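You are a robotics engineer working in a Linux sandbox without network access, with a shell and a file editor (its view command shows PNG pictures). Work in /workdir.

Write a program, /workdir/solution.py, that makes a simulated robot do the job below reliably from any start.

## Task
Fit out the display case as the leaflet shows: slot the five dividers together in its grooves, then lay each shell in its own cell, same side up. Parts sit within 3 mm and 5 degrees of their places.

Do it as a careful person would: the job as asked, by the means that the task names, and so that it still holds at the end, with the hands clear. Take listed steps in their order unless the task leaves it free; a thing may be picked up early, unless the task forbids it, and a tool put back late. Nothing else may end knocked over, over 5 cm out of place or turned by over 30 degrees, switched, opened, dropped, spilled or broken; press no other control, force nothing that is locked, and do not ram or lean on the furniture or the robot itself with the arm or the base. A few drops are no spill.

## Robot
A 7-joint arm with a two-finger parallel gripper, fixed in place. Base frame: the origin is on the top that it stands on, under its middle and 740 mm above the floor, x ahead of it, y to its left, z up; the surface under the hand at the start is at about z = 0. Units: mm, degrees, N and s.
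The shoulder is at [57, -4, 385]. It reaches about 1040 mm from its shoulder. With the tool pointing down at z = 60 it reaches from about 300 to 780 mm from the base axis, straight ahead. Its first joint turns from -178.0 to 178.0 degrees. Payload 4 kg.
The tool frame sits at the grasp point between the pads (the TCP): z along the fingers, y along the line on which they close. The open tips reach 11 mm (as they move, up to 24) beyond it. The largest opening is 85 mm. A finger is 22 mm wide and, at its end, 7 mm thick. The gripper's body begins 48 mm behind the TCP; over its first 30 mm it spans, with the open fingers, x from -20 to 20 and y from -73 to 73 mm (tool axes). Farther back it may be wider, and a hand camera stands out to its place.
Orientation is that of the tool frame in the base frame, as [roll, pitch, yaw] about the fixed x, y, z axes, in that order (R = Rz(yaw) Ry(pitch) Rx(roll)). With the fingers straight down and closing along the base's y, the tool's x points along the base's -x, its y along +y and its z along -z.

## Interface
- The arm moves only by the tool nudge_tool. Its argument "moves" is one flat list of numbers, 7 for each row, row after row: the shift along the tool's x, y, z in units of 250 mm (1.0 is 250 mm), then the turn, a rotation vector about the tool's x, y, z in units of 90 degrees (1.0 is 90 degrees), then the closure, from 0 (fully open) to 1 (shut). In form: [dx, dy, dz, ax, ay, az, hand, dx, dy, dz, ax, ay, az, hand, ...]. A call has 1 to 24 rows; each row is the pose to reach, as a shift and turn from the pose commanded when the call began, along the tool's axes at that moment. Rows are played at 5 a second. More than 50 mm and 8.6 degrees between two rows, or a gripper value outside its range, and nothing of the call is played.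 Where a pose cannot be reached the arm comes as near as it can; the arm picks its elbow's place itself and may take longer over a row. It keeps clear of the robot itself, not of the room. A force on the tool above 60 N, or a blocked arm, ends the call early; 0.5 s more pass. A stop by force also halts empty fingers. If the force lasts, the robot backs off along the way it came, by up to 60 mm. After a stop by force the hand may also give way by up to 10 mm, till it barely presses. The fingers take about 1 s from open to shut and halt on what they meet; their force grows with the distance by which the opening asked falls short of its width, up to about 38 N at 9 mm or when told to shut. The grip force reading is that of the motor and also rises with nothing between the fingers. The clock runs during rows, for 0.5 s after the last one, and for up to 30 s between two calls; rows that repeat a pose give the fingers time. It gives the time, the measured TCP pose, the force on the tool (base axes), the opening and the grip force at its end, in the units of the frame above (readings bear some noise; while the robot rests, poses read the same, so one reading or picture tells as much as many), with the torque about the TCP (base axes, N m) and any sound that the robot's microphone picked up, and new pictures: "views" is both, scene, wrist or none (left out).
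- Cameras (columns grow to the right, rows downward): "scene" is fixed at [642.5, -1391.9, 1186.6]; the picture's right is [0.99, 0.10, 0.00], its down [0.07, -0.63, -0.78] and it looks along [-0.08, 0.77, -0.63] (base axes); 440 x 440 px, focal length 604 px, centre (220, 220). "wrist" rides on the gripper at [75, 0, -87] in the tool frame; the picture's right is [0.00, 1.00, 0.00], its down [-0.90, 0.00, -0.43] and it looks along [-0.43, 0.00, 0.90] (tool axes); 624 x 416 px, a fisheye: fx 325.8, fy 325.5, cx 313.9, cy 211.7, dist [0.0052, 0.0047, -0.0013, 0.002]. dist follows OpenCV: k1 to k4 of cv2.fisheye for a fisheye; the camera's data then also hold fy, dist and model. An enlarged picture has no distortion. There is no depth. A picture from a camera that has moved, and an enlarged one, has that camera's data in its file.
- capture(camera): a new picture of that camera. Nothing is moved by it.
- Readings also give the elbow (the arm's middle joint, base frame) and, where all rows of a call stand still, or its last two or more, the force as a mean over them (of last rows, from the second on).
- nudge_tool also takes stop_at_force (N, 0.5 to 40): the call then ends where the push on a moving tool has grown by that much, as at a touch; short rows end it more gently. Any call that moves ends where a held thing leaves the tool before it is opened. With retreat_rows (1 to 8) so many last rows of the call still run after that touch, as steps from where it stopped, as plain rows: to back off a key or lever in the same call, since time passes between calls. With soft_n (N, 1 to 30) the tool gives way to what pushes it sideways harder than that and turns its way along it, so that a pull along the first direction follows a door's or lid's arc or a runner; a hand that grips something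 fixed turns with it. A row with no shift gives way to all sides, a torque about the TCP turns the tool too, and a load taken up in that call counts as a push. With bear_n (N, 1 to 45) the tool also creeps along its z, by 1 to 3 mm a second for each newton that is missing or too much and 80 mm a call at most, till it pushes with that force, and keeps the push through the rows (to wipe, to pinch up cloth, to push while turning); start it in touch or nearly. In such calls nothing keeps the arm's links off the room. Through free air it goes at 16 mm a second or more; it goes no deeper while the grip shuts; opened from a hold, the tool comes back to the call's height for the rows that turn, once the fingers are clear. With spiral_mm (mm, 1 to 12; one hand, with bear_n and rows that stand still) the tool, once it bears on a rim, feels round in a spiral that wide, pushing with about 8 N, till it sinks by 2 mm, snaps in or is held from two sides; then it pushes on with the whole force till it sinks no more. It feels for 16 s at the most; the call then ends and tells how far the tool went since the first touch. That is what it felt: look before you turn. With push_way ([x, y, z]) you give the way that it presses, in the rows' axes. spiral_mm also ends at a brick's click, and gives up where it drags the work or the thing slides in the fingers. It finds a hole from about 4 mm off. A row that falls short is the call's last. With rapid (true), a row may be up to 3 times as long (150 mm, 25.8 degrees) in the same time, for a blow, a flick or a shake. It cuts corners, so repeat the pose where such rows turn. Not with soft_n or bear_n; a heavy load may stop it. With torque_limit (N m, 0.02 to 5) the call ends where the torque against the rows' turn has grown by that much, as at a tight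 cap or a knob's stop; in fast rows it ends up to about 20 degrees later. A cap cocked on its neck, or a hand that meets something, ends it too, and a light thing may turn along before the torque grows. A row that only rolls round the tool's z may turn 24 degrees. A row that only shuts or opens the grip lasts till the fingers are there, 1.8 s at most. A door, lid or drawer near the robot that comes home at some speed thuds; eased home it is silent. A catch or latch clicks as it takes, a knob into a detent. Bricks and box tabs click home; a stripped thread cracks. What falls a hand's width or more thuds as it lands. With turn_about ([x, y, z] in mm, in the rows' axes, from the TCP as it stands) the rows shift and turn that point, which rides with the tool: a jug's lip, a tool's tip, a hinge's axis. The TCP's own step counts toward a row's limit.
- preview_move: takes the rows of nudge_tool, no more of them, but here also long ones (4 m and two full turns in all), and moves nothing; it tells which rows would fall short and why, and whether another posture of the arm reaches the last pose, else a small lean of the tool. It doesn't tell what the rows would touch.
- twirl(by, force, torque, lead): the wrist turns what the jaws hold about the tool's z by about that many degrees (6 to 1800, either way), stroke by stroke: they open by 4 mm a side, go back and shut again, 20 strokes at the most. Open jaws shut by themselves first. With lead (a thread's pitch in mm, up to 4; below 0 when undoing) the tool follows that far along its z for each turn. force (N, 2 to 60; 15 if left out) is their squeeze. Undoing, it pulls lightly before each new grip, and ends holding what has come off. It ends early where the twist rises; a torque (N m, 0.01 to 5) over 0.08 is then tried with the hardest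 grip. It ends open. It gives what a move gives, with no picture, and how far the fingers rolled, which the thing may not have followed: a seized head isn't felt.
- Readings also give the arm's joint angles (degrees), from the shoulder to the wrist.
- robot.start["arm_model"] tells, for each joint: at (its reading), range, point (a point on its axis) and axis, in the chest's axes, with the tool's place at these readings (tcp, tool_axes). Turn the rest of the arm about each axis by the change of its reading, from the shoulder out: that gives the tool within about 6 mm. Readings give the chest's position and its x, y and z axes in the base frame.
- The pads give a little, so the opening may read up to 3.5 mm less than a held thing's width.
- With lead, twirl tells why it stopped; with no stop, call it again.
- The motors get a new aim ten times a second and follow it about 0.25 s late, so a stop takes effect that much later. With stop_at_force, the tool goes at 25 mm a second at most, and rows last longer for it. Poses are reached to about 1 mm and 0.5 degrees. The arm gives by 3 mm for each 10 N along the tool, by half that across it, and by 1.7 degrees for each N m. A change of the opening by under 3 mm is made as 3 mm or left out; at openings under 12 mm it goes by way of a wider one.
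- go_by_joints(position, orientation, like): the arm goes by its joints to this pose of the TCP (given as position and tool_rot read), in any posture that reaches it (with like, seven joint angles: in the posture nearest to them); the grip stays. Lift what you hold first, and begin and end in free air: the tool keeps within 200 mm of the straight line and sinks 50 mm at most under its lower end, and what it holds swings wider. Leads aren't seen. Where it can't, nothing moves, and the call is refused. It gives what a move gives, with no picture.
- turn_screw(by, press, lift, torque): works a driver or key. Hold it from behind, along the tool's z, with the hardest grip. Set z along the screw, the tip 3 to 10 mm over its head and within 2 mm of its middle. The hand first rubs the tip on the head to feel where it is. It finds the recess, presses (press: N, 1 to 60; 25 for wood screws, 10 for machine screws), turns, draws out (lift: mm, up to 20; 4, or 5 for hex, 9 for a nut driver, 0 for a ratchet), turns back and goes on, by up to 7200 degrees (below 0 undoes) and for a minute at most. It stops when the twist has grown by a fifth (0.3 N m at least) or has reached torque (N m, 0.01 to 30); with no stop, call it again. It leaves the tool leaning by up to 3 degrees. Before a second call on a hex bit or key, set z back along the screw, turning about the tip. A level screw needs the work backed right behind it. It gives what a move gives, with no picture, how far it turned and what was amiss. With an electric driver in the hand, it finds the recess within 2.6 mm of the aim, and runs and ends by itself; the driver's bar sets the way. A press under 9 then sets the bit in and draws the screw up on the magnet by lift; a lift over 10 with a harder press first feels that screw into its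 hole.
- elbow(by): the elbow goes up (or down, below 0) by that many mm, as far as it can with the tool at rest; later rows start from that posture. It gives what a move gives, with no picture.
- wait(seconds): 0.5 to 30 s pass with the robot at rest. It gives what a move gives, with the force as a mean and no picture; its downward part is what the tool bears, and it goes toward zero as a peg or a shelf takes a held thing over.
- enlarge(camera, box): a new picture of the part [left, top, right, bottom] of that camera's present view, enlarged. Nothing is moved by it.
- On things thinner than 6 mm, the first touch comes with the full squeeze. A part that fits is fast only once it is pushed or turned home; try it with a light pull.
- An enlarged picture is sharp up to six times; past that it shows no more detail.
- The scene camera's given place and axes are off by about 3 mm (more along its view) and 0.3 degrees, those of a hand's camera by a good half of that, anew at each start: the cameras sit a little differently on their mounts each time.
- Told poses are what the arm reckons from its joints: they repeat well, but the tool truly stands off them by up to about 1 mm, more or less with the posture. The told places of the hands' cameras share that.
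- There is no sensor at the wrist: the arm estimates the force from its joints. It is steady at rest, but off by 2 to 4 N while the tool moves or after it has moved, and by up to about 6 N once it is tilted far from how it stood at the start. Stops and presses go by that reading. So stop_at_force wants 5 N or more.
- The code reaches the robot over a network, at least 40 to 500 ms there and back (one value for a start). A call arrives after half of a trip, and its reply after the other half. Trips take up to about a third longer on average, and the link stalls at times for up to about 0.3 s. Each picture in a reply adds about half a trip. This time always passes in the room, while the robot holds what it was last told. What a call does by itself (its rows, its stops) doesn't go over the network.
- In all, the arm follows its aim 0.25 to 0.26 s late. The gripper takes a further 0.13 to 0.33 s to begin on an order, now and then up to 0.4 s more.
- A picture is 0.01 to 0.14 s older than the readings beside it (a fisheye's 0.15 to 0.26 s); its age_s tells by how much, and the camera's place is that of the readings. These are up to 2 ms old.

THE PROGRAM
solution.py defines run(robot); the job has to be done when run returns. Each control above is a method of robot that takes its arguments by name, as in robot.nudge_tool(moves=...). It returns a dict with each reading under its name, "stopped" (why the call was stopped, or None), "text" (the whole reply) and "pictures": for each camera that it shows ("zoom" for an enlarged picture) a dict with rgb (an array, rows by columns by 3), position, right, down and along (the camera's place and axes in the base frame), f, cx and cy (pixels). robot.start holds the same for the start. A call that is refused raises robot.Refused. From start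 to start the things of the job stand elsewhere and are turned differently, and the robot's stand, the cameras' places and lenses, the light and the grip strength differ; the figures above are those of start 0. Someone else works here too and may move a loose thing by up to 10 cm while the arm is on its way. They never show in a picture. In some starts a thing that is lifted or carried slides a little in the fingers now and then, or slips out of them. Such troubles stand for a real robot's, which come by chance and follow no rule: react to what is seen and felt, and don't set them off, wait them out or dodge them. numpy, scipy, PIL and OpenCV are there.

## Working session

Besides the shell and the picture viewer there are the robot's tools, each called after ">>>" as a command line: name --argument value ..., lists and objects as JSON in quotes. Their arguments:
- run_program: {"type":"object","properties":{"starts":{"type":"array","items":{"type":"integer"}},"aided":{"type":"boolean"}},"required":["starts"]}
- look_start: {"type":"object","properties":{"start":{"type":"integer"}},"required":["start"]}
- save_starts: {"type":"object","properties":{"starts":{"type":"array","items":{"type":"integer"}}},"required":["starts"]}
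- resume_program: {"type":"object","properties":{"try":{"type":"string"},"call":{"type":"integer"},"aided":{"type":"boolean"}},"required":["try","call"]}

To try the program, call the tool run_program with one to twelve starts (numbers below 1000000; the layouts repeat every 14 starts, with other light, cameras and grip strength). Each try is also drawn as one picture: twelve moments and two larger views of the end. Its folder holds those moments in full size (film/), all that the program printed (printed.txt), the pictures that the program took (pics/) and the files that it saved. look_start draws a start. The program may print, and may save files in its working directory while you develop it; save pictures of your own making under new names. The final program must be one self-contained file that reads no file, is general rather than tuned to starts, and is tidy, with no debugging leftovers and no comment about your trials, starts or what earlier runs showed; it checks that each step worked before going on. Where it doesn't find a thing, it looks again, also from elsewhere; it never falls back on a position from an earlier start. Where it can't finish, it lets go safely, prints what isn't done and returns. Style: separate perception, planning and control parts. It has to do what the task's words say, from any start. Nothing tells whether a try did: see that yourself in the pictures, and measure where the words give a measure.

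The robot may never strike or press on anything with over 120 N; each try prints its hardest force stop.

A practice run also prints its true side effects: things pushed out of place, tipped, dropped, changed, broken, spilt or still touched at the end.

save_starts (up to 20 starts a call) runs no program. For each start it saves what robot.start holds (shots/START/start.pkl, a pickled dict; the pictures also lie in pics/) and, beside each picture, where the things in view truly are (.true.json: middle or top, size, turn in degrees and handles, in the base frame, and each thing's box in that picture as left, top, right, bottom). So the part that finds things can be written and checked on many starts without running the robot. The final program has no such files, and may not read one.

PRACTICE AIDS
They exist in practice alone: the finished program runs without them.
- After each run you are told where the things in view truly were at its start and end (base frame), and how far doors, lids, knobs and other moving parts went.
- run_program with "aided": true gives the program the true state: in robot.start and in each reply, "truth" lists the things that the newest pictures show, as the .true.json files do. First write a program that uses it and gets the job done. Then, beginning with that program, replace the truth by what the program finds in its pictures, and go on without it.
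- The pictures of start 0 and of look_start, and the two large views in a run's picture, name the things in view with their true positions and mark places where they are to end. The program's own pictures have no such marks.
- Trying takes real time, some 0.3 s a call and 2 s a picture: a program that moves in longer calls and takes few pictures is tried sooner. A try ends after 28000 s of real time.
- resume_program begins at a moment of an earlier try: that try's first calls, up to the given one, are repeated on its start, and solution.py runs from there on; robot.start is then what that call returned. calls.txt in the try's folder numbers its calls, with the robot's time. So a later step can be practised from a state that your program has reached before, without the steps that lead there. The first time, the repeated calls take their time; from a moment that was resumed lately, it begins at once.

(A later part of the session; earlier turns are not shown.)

>>> run_program --starts '[501,502,503,504,505,506,507,508,509,510,511,512]'

```text
start 501: the program ran to its end; ended at 957 s after 688 calls; force stops 0; side effects: none; picture: runs/034_start501/film.png
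truly, at the start (base frame, mm): display case middle [467.0, -87.0, 20.0], turned -42.0 degrees; long divider middle [213.0, 154.0, 19.0], turned -40.0 degrees; long divider middle [264.0, 215.0, 19.0], turned -40.0 degrees; short divider middle [188.0, 123.0, 19.0], turned -40.0 degrees; short divider middle [239.0, 184.0, 19.0], turned -40.0 degrees; short divider middle [290.0, 246.0, 19.0], turned -40.0 degrees; scallop shell middle [697.0, -236.0, 16.0], turned 29.0 degrees; cockle shell middle [655.0, -369.0, 19.0], turned 44.0 degrees; mussel shell middle [696.0, -147.0, 16.0], turned 53.0 degrees; clam shell middle [654.0, -280.0, 16.0], turned 68.0 degrees; whelk shell middle [786.0, -238.0, 18.0], turned 27.0 degrees; snail shell middle [564.0, -279.0, 19.0], turned 20.0 degrees; turret shell middle [699.0, -325.0, 16.0], turned 55.0 degrees; periwinkle shell middle [741.0, -193.0, 18.0], turned 40.0 degrees; urchin shell middle [608.0, -235.0, 18.0], turned 31.0 degrees; tiger cowrie shell middle [743.0, -282.0, 18.0], turned 66.0 degrees
truly, at the end (base frame, mm): display case middle [466.0, -86.0, 20.0], turned -42.0 degrees; long divider middle [456.0, -97.0, 19.0], turned -42.0 degrees; long divider middle [497.0, -52.0, 19.0], turned -42.0 degrees; short divider middle [521.0, -116.0, 19.0], turned 48.0 degrees; short divider middle [476.0, -75.0, 19.0], turned 48.0 degrees; short divider middle [431.0, -34.0, 19.0], turned 48.0 degrees; scallop shell middle [449.0, 32.0, 16.0], turned 17.0 degrees; cockle shell middle [495.0, -10.0, 19.0], turned 18.0 degrees; mussel shell middle [540.0, -50.0, 16.0], turned 16.0 degrees; clam shell middle [585.0, -91.0, 16.0], turned 17.0 degrees; whelk shell middle [410.0, -15.0, 18.0], turned 16.0 degrees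; snail shell middle [454.0, -55.0, 19.0], turned 18.0 degrees; turret shell middle [499.0, -97.0, 16.0], turned 17.0 degrees; periwinkle shell middle [544.0, -137.0, 18.0], turned 18.0 degrees; urchin shell middle [369.0, -59.0, 18.0], turned 18.0 degrees; tiger cowrie shell middle [413.0, -101.0, 18.0], turned 17.0 degrees
[687 954s] SHELL teal turban [-0.1 -0.5] -0.3
[688 957s] done

start 502: the program ran to its end; ended at 808 s after 627 calls; force stops 0; side effects: none; picture: runs/034_start502/film.png
truly, at the start (base frame, mm): display case middle [472.0, -81.0, 20.0], turned -44.0 degrees; long divider middle [228.0, 103.0, 19.0], turned -48.0 degrees; long divider middle [288.0, 157.0, 19.0], turned -48.0 degrees; short divider middle [198.0, 77.0, 19.0], turned -48.0 degrees; short divider middle [258.0, 130.0, 19.0], turned -48.0 degrees; short divider middle [317.0, 184.0, 19.0], turned -48.0 degrees; scallop shell middle [697.0, -236.0, 16.0], turned 29.0 degrees; cockle shell middle [655.0, -369.0, 19.0], turned 44.0 degrees; mussel shell middle [696.0, -147.0, 16.0], turned 53.0 degrees; clam shell middle [654.0, -280.0, 16.0], turned 68.0 degrees; whelk shell middle [786.0, -238.0, 18.0], turned 27.0 degrees; snail shell middle [564.0, -279.0, 19.0], turned 20.0 degrees; turret shell middle [699.0, -325.0, 16.0], turned 55.0 degrees; periwinkle shell middle [741.0, -193.0, 18.0], turned 40.0 degrees; urchin shell middle [608.0, -235.0, 18.0], turned 31.0 degrees; tiger cowrie shell middle [743.0, -282.0, 18.0], turned 66.0 degrees
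truly, at the end (base frame, mm): display case middle [472.0, -80.0, 20.0], turned -44.0 degrees; long divider middle [461.0, -90.0, 19.0], turned -44.0 degrees; long divider middle [504.0, -48.0, 19.0], turned -44.0 degrees; short divider middle [526.0, -111.0, 19.0], turned 46.0 degrees; short divider middle [483.0, -69.0, 19.0], turned 46.0 degrees; short divider middle [439.0, -26.0, 19.0], turned 46.0 degrees; scallop shell middle [460.0, 39.0, 16.0], turned 15.0 degrees; cockle shell middle [504.0, -5.0, 19.0], turned 16.0 degrees; mussel shell middle [548.0, -47.0, 16.0], turned 16.0 degrees; clam shell middle [591.0, -89.0, 16.0], turned 15.0 degrees; whelk shell middle [417.0, -6.0, 18.0], turned 15.0 degrees; snail shell middle [461.0, -49.0, 19.0], turned 15.0 degrees; turret shell middle [504.0, -89.0, 16.0], turned 16.0 degrees; periwinkle shell middle [549.0, -133.0, 18.0], turned 16.0 degrees; urchin shell middle [376.0, -50.0, 18.0], turned 15.0 degrees; tiger cowrie shell middle [419.0, -92.0, 18.0], turned 16.0 degrees
[626 804s] SHELL teal turban [0.8 0.8] -0.2
[627 808s] done

start 503: the program ran to its end; ended at 842 s after 632 calls; force stops 0; side effects: none; picture: runs/034_start503/film.png
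truly, at the start (base frame, mm): display case middle [370.0, 280.0, 20.0], turned -2.0 degrees; long divider middle [75.0, 256.0, 19.0], turned -1.0 degrees; long divider middle [77.0, 336.0, 19.0], turned -1.0 degrees; short divider middle [74.0, 216.0, 19.0], turned -1.0 degrees; short divider middle [76.0, 296.0, 19.0], turned -1.0 degrees; short divider middle [78.0, 376.0, 19.0], turned -1.0 degrees; scallop shell middle [660.0, 325.0, 16.0], turned 74.0 degrees; cockle shell middle [724.0, 202.0, 19.0], turned 89.0 degrees; mussel shell middle [596.0, 388.0, 16.0], turned 98.0 degrees; clam shell middle [660.0, 264.0, 16.0], turned 113.0 degrees; whelk shell middle [724.0, 387.0, 18.0], turned 72.0 degrees; snail shell middle [596.0, 202.0, 19.0], turned 65.0 degrees; turret shell middle [724.0, 264.0, 16.0], turned 100.0 degrees; periwinkle shell middle [660.0, 388.0, 18.0], turned 85.0 degrees; urchin shell middle [596.0, 264.0, 18.0], turned 76.0 degrees; tiger cowrie shell middle [724.0, 326.0, 18.0], turned 111.0 degrees
truly, at the end (base frame, mm): display case middle [370.0, 280.0, 20.0], turned -2.0 degrees; long divider middle [369.0, 265.0, 19.0], turned -2.0 degrees; long divider middle [372.0, 326.0, 19.0], turned -2.0 degrees; short divider middle [432.0, 293.0, 19.0], turned 88.0 degrees; short divider middle [371.0, 295.0, 19.0], turned 88.0 degrees; short divider middle [310.0, 298.0, 19.0], turned 87.0 degrees; scallop shell middle [281.0, 359.0, 16.0], turned 58.0 degrees; cockle shell middle [343.0, 357.0, 19.0], turned 58.0 degrees; mussel shell middle [404.0, 356.0, 16.0], turned 58.0 degrees; clam shell middle [464.0, 353.0, 16.0], turned 57.0 degrees; whelk shell middle [280.0, 299.0, 18.0], turned 56.0 degrees; snail shell middle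 [342.0, 297.0, 19.0], turned 57.0 degrees; turret shell middle [402.0, 294.0, 16.0], turned 58.0 degrees; periwinkle shell middle [463.0, 291.0, 18.0], turned 58.0 degrees; urchin shell middle [278.0, 238.0, 18.0], turned 58.0 degrees; tiger cowrie shell middle [339.0, 235.0, 18.0], turned 57.0 degrees
[631 839s] SHELL teal turban [0.7 0.6] 1.1
[632 842s] done

start 504: the program ran to its end; ended at 999 s after 608 calls; force stops 0; side effects: none; picture: runs/034_start504/film.png
truly, at the start (base frame, mm): display case middle [472.0, -66.0, 20.0], turned -46.0 degrees; long divider middle [195.0, 161.0, 19.0], turned -42.0 degrees; long divider middle [249.0, 221.0, 19.0], turned -42.0 degrees; short divider middle [168.0, 131.0, 19.0], turned -42.0 degrees; short divider middle [222.0, 191.0, 19.0], turned -42.0 degrees; short divider middle [275.0, 250.0, 19.0], turned -42.0 degrees; scallop shell middle [697.0, -236.0, 16.0], turned 29.0 degrees; cockle shell middle [655.0, -369.0, 19.0], turned 44.0 degrees; mussel shell middle [696.0, -147.0, 16.0], turned 53.0 degrees; clam shell middle [654.0, -280.0, 16.0], turned 68.0 degrees; whelk shell middle [786.0, -238.0, 18.0], turned 27.0 degrees; snail shell middle [564.0, -279.0, 19.0], turned 20.0 degrees; turret shell middle [699.0, -325.0, 16.0], turned 55.0 degrees; periwinkle shell middle [741.0, -193.0, 18.0], turned 40.0 degrees; urchin shell middle [608.0, -235.0, 18.0], turned 31.0 degrees; tiger cowrie shell middle [743.0, -282.0, 18.0], turned 66.0 degrees
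truly, at the end (base frame, mm): display case middle [473.0, -66.0, 20.0], turned -46.0 degrees; long divider middle [462.0, -76.0, 19.0], turned -46.0 degrees; long divider middle [506.0, -34.0, 19.0], turned -46.0 degrees; short divider middle [526.0, -99.0, 19.0], turned 44.0 degrees; short divider middle [484.0, -55.0, 19.0], turned 44.0 degrees; short divider middle [441.0, -11.0, 19.0], turned 44.0 degrees; scallop shell middle [463.0, 54.0, 16.0], turned 13.0 degrees; cockle shell middle [506.0, 9.0, 19.0], turned 14.0 degrees; mussel shell middle [549.0, -34.0, 16.0], turned 15.0 degrees; clam shell middle [592.0, -78.0, 16.0], turned 13.0 degrees; whelk shell middle [420.0, 11.0, 18.0], turned 14.0 degrees; snail shell middle [463.0, -34.0, 19.0], turned 14.0 degrees; turret shell middle [505.0, -77.0, 16.0], turned 14.0 degrees; periwinkle shell middle [547.0, -121.0, 18.0], turned 14.0 degrees; urchin shell middle [377.0, -32.0, 18.0], turned 14.0 degrees; tiger cowrie shell middle [419.0, -76.0, 18.0], turned 13.0 degrees
[607 994s] SHELL teal turban [1.1 1. ] -0.2
[608 999s] done

start 505: the program ran to its end; ended at 822 s after 555 calls; force stops 0; side effects: none; picture: runs/034_start505/film.png
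truly, at the start (base frame, mm): display case middle [465.0, -75.0, 20.0], turned -41.0 degrees; long divider middle [213.0, 135.0, 19.0], turned -23.0 degrees; long divider middle [244.0, 208.0, 19.0], turned -23.0 degrees; short divider middle [198.0, 98.0, 19.0], turned -23.0 degrees; short divider middle [229.0, 171.0, 19.0], turned -23.0 degrees; short divider middle [260.0, 245.0, 19.0], turned -23.0 degrees; scallop shell middle [697.0, -236.0, 16.0], turned 29.0 degrees; cockle shell middle [655.0, -369.0, 19.0], turned 44.0 degrees; mussel shell middle [696.0, -147.0, 16.0], turned 53.0 degrees; clam shell middle [654.0, -280.0, 16.0], turned 68.0 degrees; whelk shell middle [786.0, -238.0, 18.0], turned 27.0 degrees; snail shell middle [564.0, -279.0, 19.0], turned 20.0 degrees; turret shell middle [699.0, -325.0, 16.0], turned 55.0 degrees; periwinkle shell middle [741.0, -193.0, 18.0], turned 40.0 degrees; urchin shell middle [608.0, -235.0, 18.0], turned 31.0 degrees; tiger cowrie shell middle [743.0, -282.0, 18.0], turned 66.0 degrees
truly, at the end (base frame, mm): display case middle [465.0, -75.0, 20.0], turned -41.0 degrees; long divider middle [456.0, -86.0, 19.0], turned -41.0 degrees; long divider middle [496.0, -40.0, 19.0], turned -41.0 degrees; short divider middle [522.0, -104.0, 19.0], turned 49.0 degrees; short divider middle [476.0, -63.0, 19.0], turned 49.0 degrees; short divider middle [430.0, -23.0, 19.0], turned 49.0 degrees; scallop shell middle [446.0, 42.0, 16.0], turned 19.0 degrees; cockle shell middle [494.0, 2.0, 19.0], turned 19.0 degrees; mussel shell middle [539.0, -37.0, 16.0], turned 19.0 degrees; clam shell middle [585.0, -77.0, 16.0], turned 18.0 degrees; whelk shell middle [407.0, -4.0, 18.0], turned 18.0 degrees; snail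 shell middle [453.0, -44.0, 19.0], turned 18.0 degrees; turret shell middle [499.0, -84.0, 16.0], turned 19.0 degrees; periwinkle shell middle [545.0, -123.0, 18.0], turned 19.0 degrees; urchin shell middle [367.0, -50.0, 18.0], turned 18.0 degrees; tiger cowrie shell middle [413.0, -90.0, 18.0], turned 18.0 degrees
[554 818s] SHELL teal turban [0.4 0.7] 0.2
[555 822s] done

start 506: the program ran to its end; ended at 908 s after 671 calls; force stops 0; side effects: none; picture: runs/034_start506/film.png
truly, at the start (base frame, mm): display case middle [373.0, 286.0, 20.0], turned -2.0 degrees; long divider middle [73.0, 258.0, 19.0], turned 1.0 degrees; long divider middle [72.0, 338.0, 19.0], turned 1.0 degrees; short divider middle [74.0, 218.0, 19.0], turned 1.0 degrees; short divider middle [72.0, 298.0, 19.0], turned 1.0 degrees; short divider middle [71.0, 378.0, 19.0], turned 1.0 degrees; scallop shell middle [660.0, 325.0, 16.0], turned 74.0 degrees; cockle shell middle [724.0, 202.0, 19.0], turned 89.0 degrees; mussel shell middle [596.0, 388.0, 16.0], turned 98.0 degrees; clam shell middle [660.0, 264.0, 16.0], turned 113.0 degrees; whelk shell middle [724.0, 387.0, 18.0], turned 72.0 degrees; snail shell middle [596.0, 202.0, 19.0], turned 65.0 degrees; turret shell middle [724.0, 264.0, 16.0], turned 100.0 degrees; periwinkle shell middle [660.0, 388.0, 18.0], turned 85.0 degrees; urchin shell middle [596.0, 264.0, 18.0], turned 76.0 degrees; tiger cowrie shell middle [724.0, 326.0, 18.0], turned 111.0 degrees
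truly, at the end (base frame, mm): display case middle [373.0, 286.0, 20.0], turned -2.0 degrees; long divider middle [372.0, 272.0, 19.0], turned -2.0 degrees; long divider middle [375.0, 332.0, 19.0], turned -2.0 degrees; short divider middle [435.0, 299.0, 19.0], turned 88.0 degrees; short divider middle [373.0, 302.0, 19.0], turned 88.0 degrees; short divider middle [312.0, 304.0, 19.0], turned 88.0 degrees; scallop shell middle [285.0, 366.0, 16.0], turned 57.0 degrees; cockle shell middle [346.0, 364.0, 19.0], turned 58.0 degrees; mussel shell middle [406.0, 362.0, 16.0], turned 58.0 degrees; clam shell middle [467.0, 359.0, 16.0], turned 57.0 degrees; whelk shell middle [282.0, 305.0, 18.0], turned 56.0 degrees; snail shell middle [344.0, 303.0, 19.0], turned 57.0 degrees; turret shell middle [403.0, 300.0, 16.0], turned 58.0 degrees; periwinkle shell middle [465.0, 297.0, 18.0], turned 58.0 degrees; urchin shell middle [280.0, 244.0, 18.0], turned 60.0 degrees; tiger cowrie shell middle [340.0, 241.0, 18.0], turned 57.0 degrees
[670 904s] SHELL teal turban [-0.1  0.8] 0.2
[671 908s] done

start 507: the program ran to its end; ended at 817 s after 641 calls; force stops 0; side effects: none; picture: runs/034_start507/film.png
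truly, at the start (base frame, mm): display case middle [465.0, -59.0, 20.0], turned -45.0 degrees; long divider middle [211.0, 160.0, 19.0], turned -47.0 degrees; long divider middle [270.0, 215.0, 19.0], turned -47.0 degrees; short divider middle [182.0, 133.0, 19.0], turned -47.0 degrees; short divider middle [241.0, 187.0, 19.0], turned -47.0 degrees; short divider middle [299.0, 242.0, 19.0], turned -47.0 degrees; scallop shell middle [697.0, -236.0, 16.0], turned 29.0 degrees; cockle shell middle [655.0, -369.0, 19.0], turned 44.0 degrees; mussel shell middle [696.0, -147.0, 16.0], turned 53.0 degrees; clam shell middle [654.0, -280.0, 16.0], turned 68.0 degrees; whelk shell middle [786.0, -238.0, 18.0], turned 27.0 degrees; snail shell middle [564.0, -279.0, 19.0], turned 20.0 degrees; turret shell middle [699.0, -325.0, 16.0], turned 55.0 degrees; periwinkle shell middle [741.0, -193.0, 18.0], turned 40.0 degrees; urchin shell middle [608.0, -235.0, 18.0], turned 31.0 degrees; tiger cowrie shell middle [743.0, -282.0, 18.0], turned 66.0 degrees
truly, at the end (base frame, mm): display case middle [466.0, -59.0, 20.0], turned -45.0 degrees; long divider middle [455.0, -69.0, 19.0], turned -45.0 degrees; long divider middle [499.0, -26.0, 19.0], turned -45.0 degrees; short divider middle [520.0, -91.0, 19.0], turned 45.0 degrees; short divider middle [477.0, -48.0, 19.0], turned 45.0 degrees; short divider middle [435.0, -4.0, 19.0], turned 45.0 degrees; scallop shell middle [456.0, 60.0, 16.0], turned 14.0 degrees; cockle shell middle [499.0, 16.0, 19.0], turned 14.0 degrees; mussel shell middle [541.0, -26.0, 16.0], turned 15.0 degrees; clam shell middle [584.0, -71.0, 16.0], turned 14.0 degrees; whelk shell middle [412.0, 17.0, 18.0], turned 14.0 degrees; snail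 shell middle [456.0, -27.0, 19.0], turned 14.0 degrees; turret shell middle [497.0, -70.0, 16.0], turned 14.0 degrees; periwinkle shell middle [540.0, -114.0, 18.0], turned 15.0 degrees; urchin shell middle [369.0, -26.0, 18.0], turned 14.0 degrees; tiger cowrie shell middle [412.0, -69.0, 18.0], turned 14.0 degrees
[640 814s] SHELL teal turban [-1.   0.8] 0.1
[641 817s] done

start 508: the program ran to its end; ended at 910 s after 629 calls; force stops 0; side effects: none; picture: runs/034_start508/film.png
truly, at the start (base frame, mm): display case middle [465.0, -82.0, 20.0], turned -48.0 degrees; long divider middle [219.0, 114.0, 19.0], turned -45.0 degrees; long divider middle [275.0, 170.0, 19.0], turned -45.0 degrees; short divider middle [190.0, 86.0, 19.0], turned -45.0 degrees; short divider middle [247.0, 142.0, 19.0], turned -45.0 degrees; short divider middle [303.0, 199.0, 19.0], turned -45.0 degrees; scallop shell middle [697.0, -236.0, 16.0], turned 29.0 degrees; cockle shell middle [655.0, -369.0, 19.0], turned 44.0 degrees; mussel shell middle [696.0, -147.0, 16.0], turned 53.0 degrees; clam shell middle [654.0, -280.0, 16.0], turned 68.0 degrees; whelk shell middle [786.0, -238.0, 18.0], turned 27.0 degrees; snail shell middle [564.0, -279.0, 19.0], turned 20.0 degrees; turret shell middle [699.0, -325.0, 16.0], turned 55.0 degrees; periwinkle shell middle [741.0, -193.0, 18.0], turned 40.0 degrees; urchin shell middle [608.0, -235.0, 18.0], turned 31.0 degrees; tiger cowrie shell middle [743.0, -282.0, 18.0], turned 66.0 degrees
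truly, at the end (base frame, mm): display case middle [465.0, -82.0, 20.0], turned -48.0 degrees; long divider middle [454.0, -92.0, 19.0], turned -48.0 degrees; long divider middle [499.0, -51.0, 19.0], turned -48.0 degrees; short divider middle [518.0, -116.0, 19.0], turned 42.0 degrees; short divider middle [477.0, -71.0, 19.0], turned 42.0 degrees; short divider middle [436.0, -26.0, 19.0], turned 42.0 degrees; scallop shell middle [461.0, 37.0, 16.0], turned 12.0 degrees; cockle shell middle [501.0, -9.0, 19.0], turned 13.0 degrees; mussel shell middle [543.0, -54.0, 16.0], turned 12.0 degrees; clam shell middle [583.0, -99.0, 16.0], turned 12.0 degrees; whelk shell middle [415.0, -4.0, 18.0], turned 12.0 degrees; snail shell middle [458.0, -50.0, 19.0], turned 11.0 degrees; turret shell middle [497.0, -95.0, 16.0], turned 12.0 degrees; periwinkle shell middle [538.0, -140.0, 18.0], turned 12.0 degrees; urchin shell middle [370.0, -45.0, 18.0], turned 13.0 degrees; tiger cowrie shell middle [410.0, -89.0, 18.0], turned 12.0 degrees
[628 907s] SHELL teal turban [0.  0.8] 0.2
[629 910s] done

start 509: the program ran to its end; ended at 1197 s after 701 calls; force stops 0; side effects: none; picture: runs/034_start509/film.png
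truly, at the start (base frame, mm): display case middle [455.0, -71.0, 20.0], turned -48.0 degrees; long divider middle [218.0, 140.0, 19.0], turned -48.0 degrees; long divider middle [278.0, 193.0, 19.0], turned -48.0 degrees; short divider middle [189.0, 113.0, 19.0], turned -48.0 degrees; short divider middle [248.0, 166.0, 19.0], turned -48.0 degrees; short divider middle [308.0, 220.0, 19.0], turned -48.0 degrees; scallop shell middle [697.0, -236.0, 16.0], turned 29.0 degrees; cockle shell middle [655.0, -369.0, 19.0], turned 44.0 degrees; mussel shell middle [696.0, -147.0, 16.0], turned 53.0 degrees; clam shell middle [654.0, -280.0, 16.0], turned 68.0 degrees; whelk shell middle [786.0, -238.0, 18.0], turned 27.0 degrees; snail shell middle [564.0, -279.0, 19.0], turned 20.0 degrees; turret shell middle [699.0, -325.0, 16.0], turned 55.0 degrees; periwinkle shell middle [741.0, -193.0, 18.0], turned 40.0 degrees; urchin shell middle [608.0, -235.0, 18.0], turned 31.0 degrees; tiger cowrie shell middle [743.0, -282.0, 18.0], turned 66.0 degrees
truly, at the end (base frame, mm): display case middle [455.0, -71.0, 20.0], turned -48.0 degrees; long divider middle [444.0, -80.0, 19.0], turned -48.0 degrees; long divider middle [490.0, -40.0, 19.0], turned 132.0 degrees; short divider middle [508.0, -105.0, 19.0], turned 42.0 degrees; short divider middle [467.0, -60.0, 19.0], turned 42.0 degrees; short divider middle [426.0, -14.0, 19.0], turned 42.0 degrees; scallop shell middle [451.0, 49.0, 16.0], turned 11.0 degrees; cockle shell middle [492.0, 2.0, 19.0], turned 12.0 degrees; mussel shell middle [533.0, -42.0, 16.0], turned 11.0 degrees; clam shell middle [573.0, -88.0, 16.0], turned 11.0 degrees; whelk shell middle [406.0, 7.0, 18.0], turned 10.0 degrees; snail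 shell middle [446.0, -39.0, 19.0], turned 12.0 degrees; turret shell middle [488.0, -84.0, 16.0], turned 11.0 degrees; periwinkle shell middle [527.0, -128.0, 18.0], turned 12.0 degrees; urchin shell middle [360.0, -34.0, 18.0], turned 12.0 degrees; tiger cowrie shell middle [400.0, -78.0, 18.0], turned 12.0 degrees
[700 1192s] SHELL teal turban [0.3 0.9] 0.1
[701 1196s] done

start 510: the program ran to its end; ended at 921 s after 654 calls; force stops 0; side effects: none; picture: runs/034_start510/film.png
truly, at the start (base frame, mm): display case middle [376.0, 269.0, 20.0], turned 7.0 degrees; long divider middle [30.0, 261.0, 19.0], turned 2.0 degrees; long divider middle [27.0, 341.0, 19.0], turned 2.0 degrees; short divider middle [32.0, 221.0, 19.0], turned 2.0 degrees; short divider middle [28.0, 301.0, 19.0], turned 2.0 degrees; short divider middle [25.0, 381.0, 19.0], turned 2.0 degrees; scallop shell middle [660.0, 325.0, 16.0], turned 74.0 degrees; cockle shell middle [724.0, 202.0, 19.0], turned 89.0 degrees; mussel shell middle [596.0, 388.0, 16.0], turned 98.0 degrees; clam shell middle [660.0, 264.0, 16.0], turned 113.0 degrees; whelk shell middle [724.0, 387.0, 18.0], turned 72.0 degrees; snail shell middle [596.0, 202.0, 19.0], turned 65.0 degrees; turret shell middle [724.0, 264.0, 16.0], turned 100.0 degrees; periwinkle shell middle [660.0, 388.0, 18.0], turned 85.0 degrees; urchin shell middle [596.0, 264.0, 18.0], turned 76.0 degrees; tiger cowrie shell middle [724.0, 326.0, 18.0], turned 111.0 degrees
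truly, at the end (base frame, mm): display case middle [376.0, 269.0, 20.0], turned 7.0 degrees; long divider middle [379.0, 255.0, 19.0], turned 7.0 degrees; long divider middle [371.0, 315.0, 19.0], turned 7.0 degrees; short divider middle [435.0, 293.0, 19.0], turned 97.0 degrees; short divider middle [375.0, 285.0, 19.0], turned 97.0 degrees; short divider middle [314.0, 277.0, 19.0], turned 97.0 degrees; scallop shell middle [277.0, 333.0, 16.0], turned 66.0 degrees; cockle shell middle [337.0, 341.0, 19.0], turned 67.0 degrees; mussel shell middle [397.0, 349.0, 16.0], turned 69.0 degrees; clam shell middle [457.0, 357.0, 16.0], turned 67.0 degrees; whelk shell middle [284.0, 273.0, 18.0], turned 67.0 degrees; snail shell middle [346.0, 281.0, 19.0], turned 67.0 degrees; turret shell middle [405.0, 289.0, 16.0], turned 68.0 degrees; periwinkle shell middle [465.0, 296.0, 18.0], turned 68.0 degrees; urchin shell middle [291.0, 212.0, 18.0], turned 68.0 degrees; tiger cowrie shell middle [353.0, 220.0, 18.0], turned 66.0 degrees
[653 917s] SHELL teal turban [0.6 0.8] -0.2
[654 920s] done

start 511: the program ran to its end; ended at 842 s after 657 calls; force stops 0; side effects: none; picture: runs/034_start511/film.png
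truly, at the start (base frame, mm): display case middle [386.0, 284.0, 20.0], turned 0.0 degrees; long divider middle [80.0, 263.0, 19.0], turned 3.0 degrees; long divider middle [76.0, 343.0, 19.0], turned 3.0 degrees; short divider middle [82.0, 223.0, 19.0], turned 3.0 degrees; short divider middle [78.0, 303.0, 19.0], turned 3.0 degrees; short divider middle [74.0, 383.0, 19.0], turned 3.0 degrees; scallop shell middle [660.0, 325.0, 16.0], turned 74.0 degrees; cockle shell middle [724.0, 202.0, 19.0], turned 89.0 degrees; mussel shell middle [596.0, 388.0, 16.0], turned 98.0 degrees; clam shell middle [660.0, 264.0, 16.0], turned 113.0 degrees; whelk shell middle [724.0, 387.0, 18.0], turned 72.0 degrees; snail shell middle [596.0, 202.0, 19.0], turned 65.0 degrees; turret shell middle [724.0, 264.0, 16.0], turned 100.0 degrees; periwinkle shell middle [660.0, 388.0, 18.0], turned 85.0 degrees; urchin shell middle [596.0, 264.0, 18.0], turned 76.0 degrees; tiger cowrie shell middle [724.0, 326.0, 18.0], turned 111.0 degrees
truly, at the end (base frame, mm): display case middle [386.0, 284.0, 20.0], turned 0.0 degrees; long divider middle [386.0, 269.0, 19.0], turned 0.0 degrees; long divider middle [386.0, 330.0, 19.0], turned 0.0 degrees; short divider middle [447.0, 299.0, 19.0], turned 90.0 degrees; short divider middle [386.0, 299.0, 19.0], turned 90.0 degrees; short divider middle [325.0, 299.0, 19.0], turned 90.0 degrees; scallop shell middle [295.0, 360.0, 16.0], turned 58.0 degrees; cockle shell middle [356.0, 360.0, 19.0], turned 60.0 degrees; mussel shell middle [417.0, 361.0, 16.0], turned 60.0 degrees; clam shell middle [478.0, 361.0, 16.0], turned 59.0 degrees; whelk shell middle [294.0, 299.0, 18.0], turned 60.0 degrees; snail shell middle [357.0,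 299.0, 19.0], turned 59.0 degrees; turret shell middle [416.0, 299.0, 16.0], turned 60.0 degrees; periwinkle shell middle [478.0, 300.0, 18.0], turned 61.0 degrees; urchin shell middle [295.0, 238.0, 18.0], turned 62.0 degrees; tiger cowrie shell middle [356.0, 238.0, 18.0], turned 60.0 degrees
[656 838s] SHELL teal turban [-0.1  0.4] 0.5
[657 842s] done

start 512: the program ran to its end; ended at 798 s after 584 calls; force stops 0; side effects: none; picture: runs/034_start512/film.png
truly, at the start (base frame, mm): display case middle [480.0, -86.0, 20.0], turned -45.0 degrees; long divider middle [219.0, 115.0, 19.0], turned -28.0 degrees; long divider middle [257.0, 186.0, 19.0], turned -28.0 degrees; short divider middle [200.0, 80.0, 19.0], turned -28.0 degrees; short divider middle [238.0, 151.0, 19.0], turned -28.0 degrees; short divider middle [276.0, 221.0, 19.0], turned -28.0 degrees; scallop shell middle [697.0, -236.0, 16.0], turned 29.0 degrees; cockle shell middle [655.0, -369.0, 19.0], turned 44.0 degrees; mussel shell middle [696.0, -147.0, 16.0], turned 53.0 degrees; clam shell middle [654.0, -280.0, 16.0], turned 68.0 degrees; whelk shell middle [786.0, -238.0, 18.0], turned 27.0 degrees; snail shell middle [564.0, -279.0, 19.0], turned 20.0 degrees; turret shell middle [699.0, -325.0, 16.0], turned 55.0 degrees; periwinkle shell middle [741.0, -193.0, 18.0], turned 40.0 degrees; urchin shell middle [608.0, -235.0, 18.0], turned 31.0 degrees; tiger cowrie shell middle [743.0, -282.0, 18.0], turned 66.0 degrees
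truly, at the end (base frame, mm): display case middle [480.0, -86.0, 20.0], turned -45.0 degrees; long divider middle [470.0, -97.0, 19.0], turned -45.0 degrees; long divider middle [513.0, -54.0, 19.0], turned -45.0 degrees; short divider middle [534.0, -118.0, 19.0], turned 45.0 degrees; short divider middle [491.0, -75.0, 19.0], turned 45.0 degrees; short divider middle [448.0, -32.0, 19.0], turned 45.0 degrees; scallop shell middle [469.0, 32.0, 16.0], turned 15.0 degrees; cockle shell middle [513.0, -11.0, 19.0], turned 15.0 degrees; mussel shell middle [556.0, -53.0, 16.0], turned 15.0 degrees; clam shell middle [599.0, -96.0, 16.0], turned 15.0 degrees; whelk shell middle [427.0, -12.0, 18.0], turned 13.0 degrees; snail shell middle [470.0, -55.0, 19.0], turned 14.0 degrees; turret shell middle [513.0, -98.0, 16.0], turned 15.0 degrees; periwinkle shell middle [557.0, -140.0, 18.0], turned 16.0 degrees; urchin shell middle [383.0, -55.0, 18.0], turned 15.0 degrees; tiger cowrie shell middle [427.0, -98.0, 18.0], turned 15.0 degrees
[583 794s] SHELL teal turban [ 0.3 -0.8] 0.9
[584 798s] done
```

```bash
cd /workdir/dev; cp -r ../src src_034; ls; wc -l ../src/*.py; cat rep.sh; ./rep.sh 34 | head -150
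```

```text
base.py
build.py
calls.py
col.py
drift.py
drop.py
ed.py
exp1.py
exp2.py
exp3.py
exp4.py
fing.py
fits.py
grips.py
harness.py
inj.py
irep.sh
leaf.npy
leaf.py
mktable.py
mktable2.py
old_prog.py
out14.pkl
out7.pkl
outl.py
outl2.py
prog.py
rep.sh
rl.py
shd.py
shl.py
src_018
src_020
src_023
src_027
src_034
srep.sh
st.py
t_acc.py
t_back.py
t_back2.py
t_coarse.py
t_cue.py
t_end.py
t_ent.py
t_fine.py
t_held.py
t_leaf.py
t_ov.py
t_ov2.py
t_peri.py
t_peri2.py
t_peri3.py
t_pl.py
t_rack.py
t_rack2.py
t_shell.py
t_stray.py
t_sup.py
t_txt.py
t_v.py
t_wood.py
t_wood2.py
t_x.py
table.txt
tz.py
util.py
v1.py
v2.py
v3.py
v4.py
v5.py
v6.py
x1.py
x2.py
x3.py
x4.py
y1.py
z1.py
z10.py
z2.py
z3.py
z4.py
z5.py
z6.py
z7.py
z8.py
z9.py
   133 ../src/10_head.py
    91 ../src/11_blocks.py
   103 ../src/12_shells.py
    86 ../src/20_view.py
    97 ../src/22_coarse.py
   169 ../src/24_edges.py
    42 ../src/26_divider.py
   102 ../src/27_stray.py
    85 ../src/28_shell.py
   227 ../src/40_plan.py
   182 ../src/50_arm.py
   161 ../src/60_bench.py
   357 ../src/70_dividers.py
   214 ../src/80_shells.py
    33 ../src/90_run.py
  2082 total
#!/bin/bash
# short report of a run
for d in /workdir/runs/$(printf %03d $1)_start${2:-*}; do echo "== $(basename $d)"
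grep -E "^\[[0-9]+ [0-9]+s\] ([a-z]+ [a-z ]+: |survey|giving|not done|done|Traceback|looking|overview failed)|STOP [^s]|STOP stopped in row [0-9]+: the force on the tool p|STOP stopped in row [0-9]+: [^t]|STOP stopped in row [0-9]+: the [^f]|Error|parked" $d/out.txt | cut -c1-170 | head -${N:-14}
grep SHELL $d/out.txt | sed -E 's/.*SHELL \w+ //' | awk '{n=$1; $1=""; a[n]=a[n] $0 ";"; if(!(n in o)){o[n]=++k; r[k]=n}} END{for(i=1;i<=k;i++) printf "%s%s ", substr(r[i],1,4), a[r[i]]; print ""}' | sed -E 's/\[ ?//g; s/ ?\]//g; s/ +/ /g' | cut -c1-900
done
== 034_start501
[5 14s]    parked [-20.1  18.5  -5.4 101.1   2.   60.6  60.8]
[155 209s]    parked [-19.3  18.5  -5.5 101.1   2.   60.7  60.8]
[211 290s]    parked [-19.1  18.5  -5.2 101.1   1.9  60.6  61.3]
[688 957s] done
scal -0.1 0.2 -0.3; -0.4 0.7 -0.5; cock 0.9 0.3 0.2; 0.9 0.2 0.2; muss 1.3 -0.2 2.4; 0.1 0.1 -0.8; -1.7 0.3 -0.8; clam 1.9 -1.8 -1.0; -0.1 -0.7 -0.4; -0.2 -0.7 -0.5; whel 1.2 -0.3 -1.7; 1.6 0.4 -1.6; snai -0.1 -0.8 0.6; 0.2 -0.6 0.6; turr 1.1 -0.2 -0.6; 1.3 -0.3 -0.7; peri 0.4 -1.2 0.8; 0.3 -1.3 0.6; urch 1.3 0.7 0.7; 1.1 0.5 0.5; cowr 2.6 0.2 -4.8; 1.2 -0.2 -3.4; -0.1 0.1 -2.9; 1.2 -0.4 -1.0; 1.4 -0.4 -0.9; conc 1.1 -0.2 0.2; 1. -0.3 0.2; turb 1.4 0.6 0.2; -0.6 0.2 -0.4; -0.1 -0.5 -0.3; 
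== 034_start502
[5 14s]    parked [-20.4  19.5  -6.6  99.7   2.5  61.1  56.8]
[137 175s]    parked [-17.6  18.8  -4.6 100.6   1.6  60.8  58.4]
[204 262s]    parked [-17.9  18.7  -4.7 100.7   1.5  60.7  58.6]
[271 351s]    parked [-18.   18.8  -5.  100.7   1.7  60.6  58.3]
[627 808s] done
scal -0. 0.6 -0.6; -0.3 1.1 -0.6; cock 0.9 0.2 0.1; 0.1 0.1 0.2; muss 1. 0.2 0.3; 1.1 0.1 0.3; clam -0.4 0.3 -0.8; -0.4 0. -0.8; whel 1.6 1.1 -0.5; 0.3 0.3 -0.4; 0.7 0.6 -0.4; snai 0.7 0.1 -0.6; -0.3 -0.2 -0.8; turr 1.6 -0. -0.0; -0.9 0.3 0.1; -1.4 0.8 0.1; peri 0.5 -0.1 0.2; 0.5 -0.1 0.5; urch 0.6 0.6 -1.2; 0.6 0.6 -0.9; cowr 0.6 1.1 -0.6; 0.4 0.9 -0.6; conc 0.5 0.5 -0.5; 0.2 0.3 -0.5; turb 1.2 0.9 -0.1; 0.8 0.8 -0.2; 
== 034_start503
[146 185s]    parked [ 39.8  17.7   0.4 102.2   0.   60.1  48.4]
[194 256s]    parked [ 39.4  17.8   0.  102.   -0.2  60.3  48.6]
[259 344s]    parked [ 39.   17.9  -0.5 101.8   0.   60.4  48.4]
[299 408s] red scallop: the fingers missed it
[632 842s] done
scal -1.4 0.4 0.4; -0.1 0.6 0.3; cock -0.6 0.3 0.6; -0.8 0.1 0.6; muss 0.5 0.4 1.0; -0. 0.8 1.0; clam 1.6 -0.4 -0.5; -0.5 0.3 -0.1; -0.4 0.1 -0.1; whel 0.3 0.5 -1.5; 0. 0.4 -1.5; snai 1.1 0.4 -1.0; 1.5 0.7 -1.1; turr 0.5 0.8 -0.1; 1. 0.5 -0.1; peri 0.4 -0.5 0.5; 0.8 -0.9 0.1; urch 1.2 0.7 0.7; 0.6 0.9 0.8; cowr 1.2 0.6 -0.6; 1.6 0.5 -0.1; conc 1.1 0.3 0.2; 1. 0.4 0.3; turb 1.4 0.4 1.1; 0.7 0.6 1.1; 
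== 034_start504
[5 14s]    parked [-16.9  19.1  -6.2 100.2   2.5  60.7  52.5]
[139 225s]    parked [-15.2  18.2  -3.9 101.4   1.3  60.4  54.8]
[175 295s]    parked [-16.1  18.4  -5.7 101.4   2.4  60.5  53.4]
[326 553s] blue mussel: the fingers met something on their way down
[608 999s] done
scal -0.7 0.4 -0.4; -0.3 0.7 -0.4; cock 0.3 -0.1 0.1; 0.4 -0. 0.0; muss 1.2 -0.5 8.3; 0.1 0.7 0.9; 0.3 0.7 0.9; clam 0.1 0.1 -0.8; 0.2 0.2 -0.8; whel -0.3 1.1 -0.2; -0.3 0.9 -0.2; snai 0.4 0.6 0.1; 0.3 0.5 0.2; turr 1.1 0.8 0.1; 1.1 0.8 0.1; peri 0.3 0.1 1.0; 0.3 -0.1 1.2; urch 1. 0.2 -0.2; 0.8 0.2 0.5; cowr 0.7 0.6 -1.1; 0.5 0.7 -1.1; conc 1.1 0.7 0.5; 1.1 0.7 0.5; turb 1.1 0.9 -0.2; 1.1 1. -0.2; 
== 034_start505
[5 14s]    parked [-19.8  17.8  -7.  102.2   2.7  60.2  59.8]
[19 39s]    parked [-18.5  18.   -6.1 101.7   2.   60.5  60.7]
[162 244s]    parked [-18.1  18.1  -5.7 101.6   2.1  60.6  60.6]
[223 338s]    parked [-17.8  18.   -5.4 101.8   1.9  60.3  60.6]
[555 822s] done
scal 0.4 0.2 0.3; -0. 0.4 0.4; cock 1.1 0.8 0.3; 1.1 0.6 0.3; muss 0.1 0.1 -0.4; 0.2 0.1 -0.5; clam 0.2 0.2 -0.7; 0.3 0.5 -0.8; whel 0.8 0.8 -1.1; 0.7 0.7 -1.1; snai 0.2 0.4 -0.5; 0.2 0.4 -0.5; turr 1.2 0.6 0.3; 0.9 0.8 0.2; peri 0.2 0.8 0.7; 0.2 1.1 0.5; urch 0.9 0.5 -2.0; 0.9 0.5 -1.1; cowr 0.8 0.7 -0.9; 0.3 0.6 -0.9; conc 0.2 0.6 0.5; 0. 0.5 0.5; turb 0.4 0.8 0.2; 0.4 0.7 0.2; 
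== 034_start506
[150 188s]    parked [ 39.5  18.4  -0.6 101.    0.3  60.5  47.5]
[189 250s]    parked [ 39.   18.4  -1.2 100.9   0.5  60.7  47.5]
[198 260s]   STOP REACH [133.5 232.   74.2] [134.  219.5  72.3] [ 36.6  48.4 -21.1 134.9   0.4  11.4 127.9]
[198 260s] right short divider: the arm stopped on its way
[199 261s]   STOP REACH [133.7 232.2  74.6] [133.5 232.  100. ] [ 36.8  48.3 -21.1 134.8   0.3  11.5 127.8]
[200 262s]   STOP REACH [133.7 232.2  74.6] [133.7 232.2 320. ] [ 36.8  48.3 -21.1 134.8   0.3  11.5 127.8]
[201 267s]    parked [ 39.   18.5  -1.1 100.8   0.3  60.7  47.5]
[420 572s] violet snail: the fingers missed it
[671 908s] done
scal 0.3 0.2 -0.4; 0.6 0.7 -0.6; cock 0.9 0.6 0.5; 0.5 0.4 0.5; muss 0.6 0.6 0.5; 0.1 1. 0.3; clam 0.1 -0.6 -0.5; -0. -0.4 -0.5; whel 0.4 0.8 -1.3; 0.5 0.5 -1.3; snai 0.8 0.8 -0.6; 0.3 1.1 -0.9; turr 1.9 1. 0.2; -0.1 -0.4 -0.2; -0.9 -0.6 -0.2; peri 0.4 -0.3 0.8; 0.5 -0.7 0.7; urch 0.2 0.8 1.8; 0.4 -0.4 2.6; cowr 2. 0.8 -0.0; -1. -0.1 -0.5; -1.1 -0.3 -0.6; conc 1.3 1. 0.3; -0.3 -0.1 -0.2; -0. -0. -0.3; turb -0.1 0.6 0.2; -0.1 0.8 0.2; 
== 034_start507
[5 14s]    parked [-16.5  16.7  -6.6 103.9   2.4  59.7  51.9]
[179 217s]    parked [-16.3  17.4  -6.5 102.7   2.2  60.2  53.6]
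[227 285s]    parked [-16.   17.3  -5.9 102.8   1.9  60.   54.1]
[641 817s] done
scal -0.2 0.1 -0.2; 0.2 0.1 -0.4; cock -0. 0.4 -0.1; -0.4 0.3 0.0; muss -0.6 0.8 0.8; -0.5 0.6 0.8; clam 0.1 -1.1 -0.2; -0.1 -0.1 -0.1; whel -0.2 0. -0.8; -0.3 0.1 -0.9; snai -0.1 0.4 -1.1; -1.1 -0.6 -1.0; turr 1.4 1.7 0.0; -0.2 -0.4 -0.5; -1.2 -0.2 -0.5; peri 0.1 -0.9 0.4; 0.3 -0.8 0.2; urch 0.6 0.5 2.3; -0.4 -0. 0.7; -0.1 0.1 0.1; cowr 0.2 0.9 -1.1; 0.8 0.8 -0.7; conc 0.3 0.9 0.9; 0.2 0.8 0.9; turb -0.5 0.4 0.0; -1. 0.8 0.1; 
== 034_start508
[5 15s]    parked [-19.8  18.4  -4.1 101.3   1.3  60.6  56. ]
[142 203s]    parked [-17.5  17.8  -3.8 102.    1.2  60.5  55. ]
[180 266s]    parked [-18.   17.7  -4.5 102.1   1.4  60.3  55. ]
[629 910s] done
scal 0.9 0.5 -0.0; 0.8 0.6 -0.1; cock 0.6 -0.2 0.7; 0. -0.1 0.7; muss 1.2 0.6 -0.4; 0.8 0.3 -0.5; clam 1.1 -1.9 -0.8; 0.2 -0.4 -0.2; 0.3 -0.3 -0.3; whel 1. 0.3 -2.9; -0.5 0.4 -0.3; -0.2 0.4 -0.2; snai 1.3 0.4 -1.0; 1.2 0.3 -1.0; turr 0.1 -0.2 0.1; 0.4 0.6 -0.0; peri 0.5 -0.1 0.5; 0.5 -0. 0.4; urch 0.6 0. 1.2; 0.1 -0.5 -0.3; cowr 1.8 0.4 -5.0; -0.9 -0.1 -0.3; -1.2 -0.1 -0.3; conc 0.4 0.5 1.9; 0.2 0.7 1.9; turb 0.1 0.7 0.1; 0. 0.8 0.2; 
== 034_start509
[5 14s]    parked [-20.5  17.6  -7.7 102.4   2.7  60.   52.8]
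[31 61s]   STOP stopped in row 4: the held thing left the tool; the commanded pose is now the measured one [357.7  81.5 120.8] [469.7 -19.5 120.9] [-15.8  41.1 -26.4 124.
[31 61s] back long divider: the arm stopped on its way
[221 369s]    parked [-18.3  16.2  -6.6 104.5   2.3  59.4  52.4]
[264 450s]    parked [-16.8  16.2  -4.6 104.3   1.5  59.7  52.9]
[701 1196s] done
scal 1.4 0.1 -3.4; -0. 0.2 -0.4; 0.1 0.5 -0.5; cock 1.2 0.4 0.1; 0.9 0.4 0.2; muss 0.4 0.8 -0.8; 0.5 0.7 -0.9; clam 0.1 -0.6 -0.8; 0.1 -0.5 -0.8; whel 0.4 0.6 -1.3; 0.3 0.5 -1.3; snai 0.3 -0.4 0.2; 0.3 -0.4 0.3; turr 1.4 0.6 -0.4; 1.3 0.7 -0.4; peri 0.3 -0.4 0.4; 0.1 -0.3 0.6; urch 1.6 1.6 0.1; 0.7 -0.2 0.6; 0.8 -0.1 1.0; cowr 1.2 0.8 -5.5; -0.2 -0.1 -0.7; 0. -0.1 -0.7; conc 0.4 0.5 0.4; 0.4 0.4 0.4; turb 0.3 0.8 0.1; 0.3 0.9 0.1; 
== 034_start510
[153 199s]    parked [ 35.2  18.1  -2.8 101.6   0.9  60.4  58.9]
[191 262s]    parked [ 36.2  17.9  -1.6 101.7   0.8  60.4  59.1]
[339 483s] blue mussel: the fingers missed it
[654 920s] done
scal 1.4 -0.2 -0.7; 1. 0.2 -0.8; cock 0.8 0.6 0.2; 0.6 0.4 0.1; muss 0.2 -0.1 1.0; -0. 0.1 1.0; clam 0.7 -1.5 -0.2; -0. -0. -0.3; -0.4 0.5 -0.2; whel 2.2 -0.3 -3.4; -1. 1.7 1.5; -0.1 1.1 0.2; 0.3 1.6 0.1; snai 1.1 0.3 -0.6; 0.8 0.5 -0.6; turr 1. 0.8 0.2; 0.7 0.8 0.3; peri 0.4 0.1 0.9; 0.2 -0.1 0.9; urch -0.4 0.9 -1.5; -0.3 1.3 -1.2; cowr 0.7 0.5 -0.9; 0.7 0.5 -1.0; conc 0.2 -0.2 0.4; -0.1 0. 0.4; turb 0.5 0.8 -0.1; 0.6 0.8 -0.2; 
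== 034_start511
[149 181s]    parked [37.2 19.8 -1.4 98.9  0.4 61.5 50.6]
[204 258s]    parked [37.9 19.7 -0.4 99.2 -0.1 61.3 51.4]
[657 842s] done
scal 0.8 0.2 -1.3; 0.4 0.1 -1.3; cock 0.5 0.3 0.4; 0.7 0.5 0.3; muss 0.6 0.7 0.0; 0.7 -0.4 0.2; clam 0. -1.7 -0.9; -0.3 0.1 -0.8; 0.8 -0.7 -0.7; whel 1.4 1.1 -2.9; -0.7 0.3 -0.2; 1.8 0.3 -0.3; snai 0.5 0.2 -0.5; 0.9 0.4 -0.7; turr -0. 0.4 0.1; -0.1 0.2 0.0; peri 0.9 -0.1 1.7; 1.1 0.1 1.1; urch 1. 0.3 2.1; 0.8 0.4 2.1; cowr 0.5 1.7 -0.3; 0.6 -0.7 0.0; -0.3 -0.1 0.0; conc 1.4 1. 0.5; 0.7 0.4 0.0; -0.4 -0.1 0.2; turb 0.3 0.1 0.5; -0.1 0.4 0.5; 
== 034_start512
[5 13s]    parked [-19.4  19.3  -7.1 100.    2.7  61.   55.1]
[176 243s]    parked [-18.5  19.8  -5.2  99.1   2.1  61.3  57.4]
[584 798s] done
scal 0.4 0. -0.2; 0.2 0.2 -0.2; cock 0.8 0.4 -0.1; 0.4 0.4 -0.0; muss 0.6 0.6 -0.7; 1.1 0.8 -0.8; clam -0.4 0.1 -0.3; 0.4 0.9 -0.3; whel 1.3 0.7 -1.8; 0.6 0.7 -1.7; snai 0.4 0.2 -0.7; 0.4 0.1 -0.7; turr 1.2 0.3 0.3; 1.1 0.3 0.3; peri 1.1 -0.1 1.9; 1.2 -0.2 1.5; urch 1.1 -0.1 -0.3; 0.9 -0.1 -1.5; cowr 1.2 0.3 -0.4; 0.7 0.2 -0.5; conc 1.1 -0. 0.3; 0.7 0. 0.2; turb 1.5 0.7 -0.0; 0.1 -0.6 1.0; 0.3 -0.8 0.9; 
```

```bash
cd /workdir; ls runs | tail -15; ls runs/034_start509
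```

```text
031_start415
032_start411
033_start415
034_start501
034_start502
034_start503
034_start504
034_start505
034_start506
034_start507
034_start508
034_start509
034_start510
034_start511
034_start512
calls.txt
film
film.png
log.pkl
out.txt
pics
printed.txt
solution.py
```

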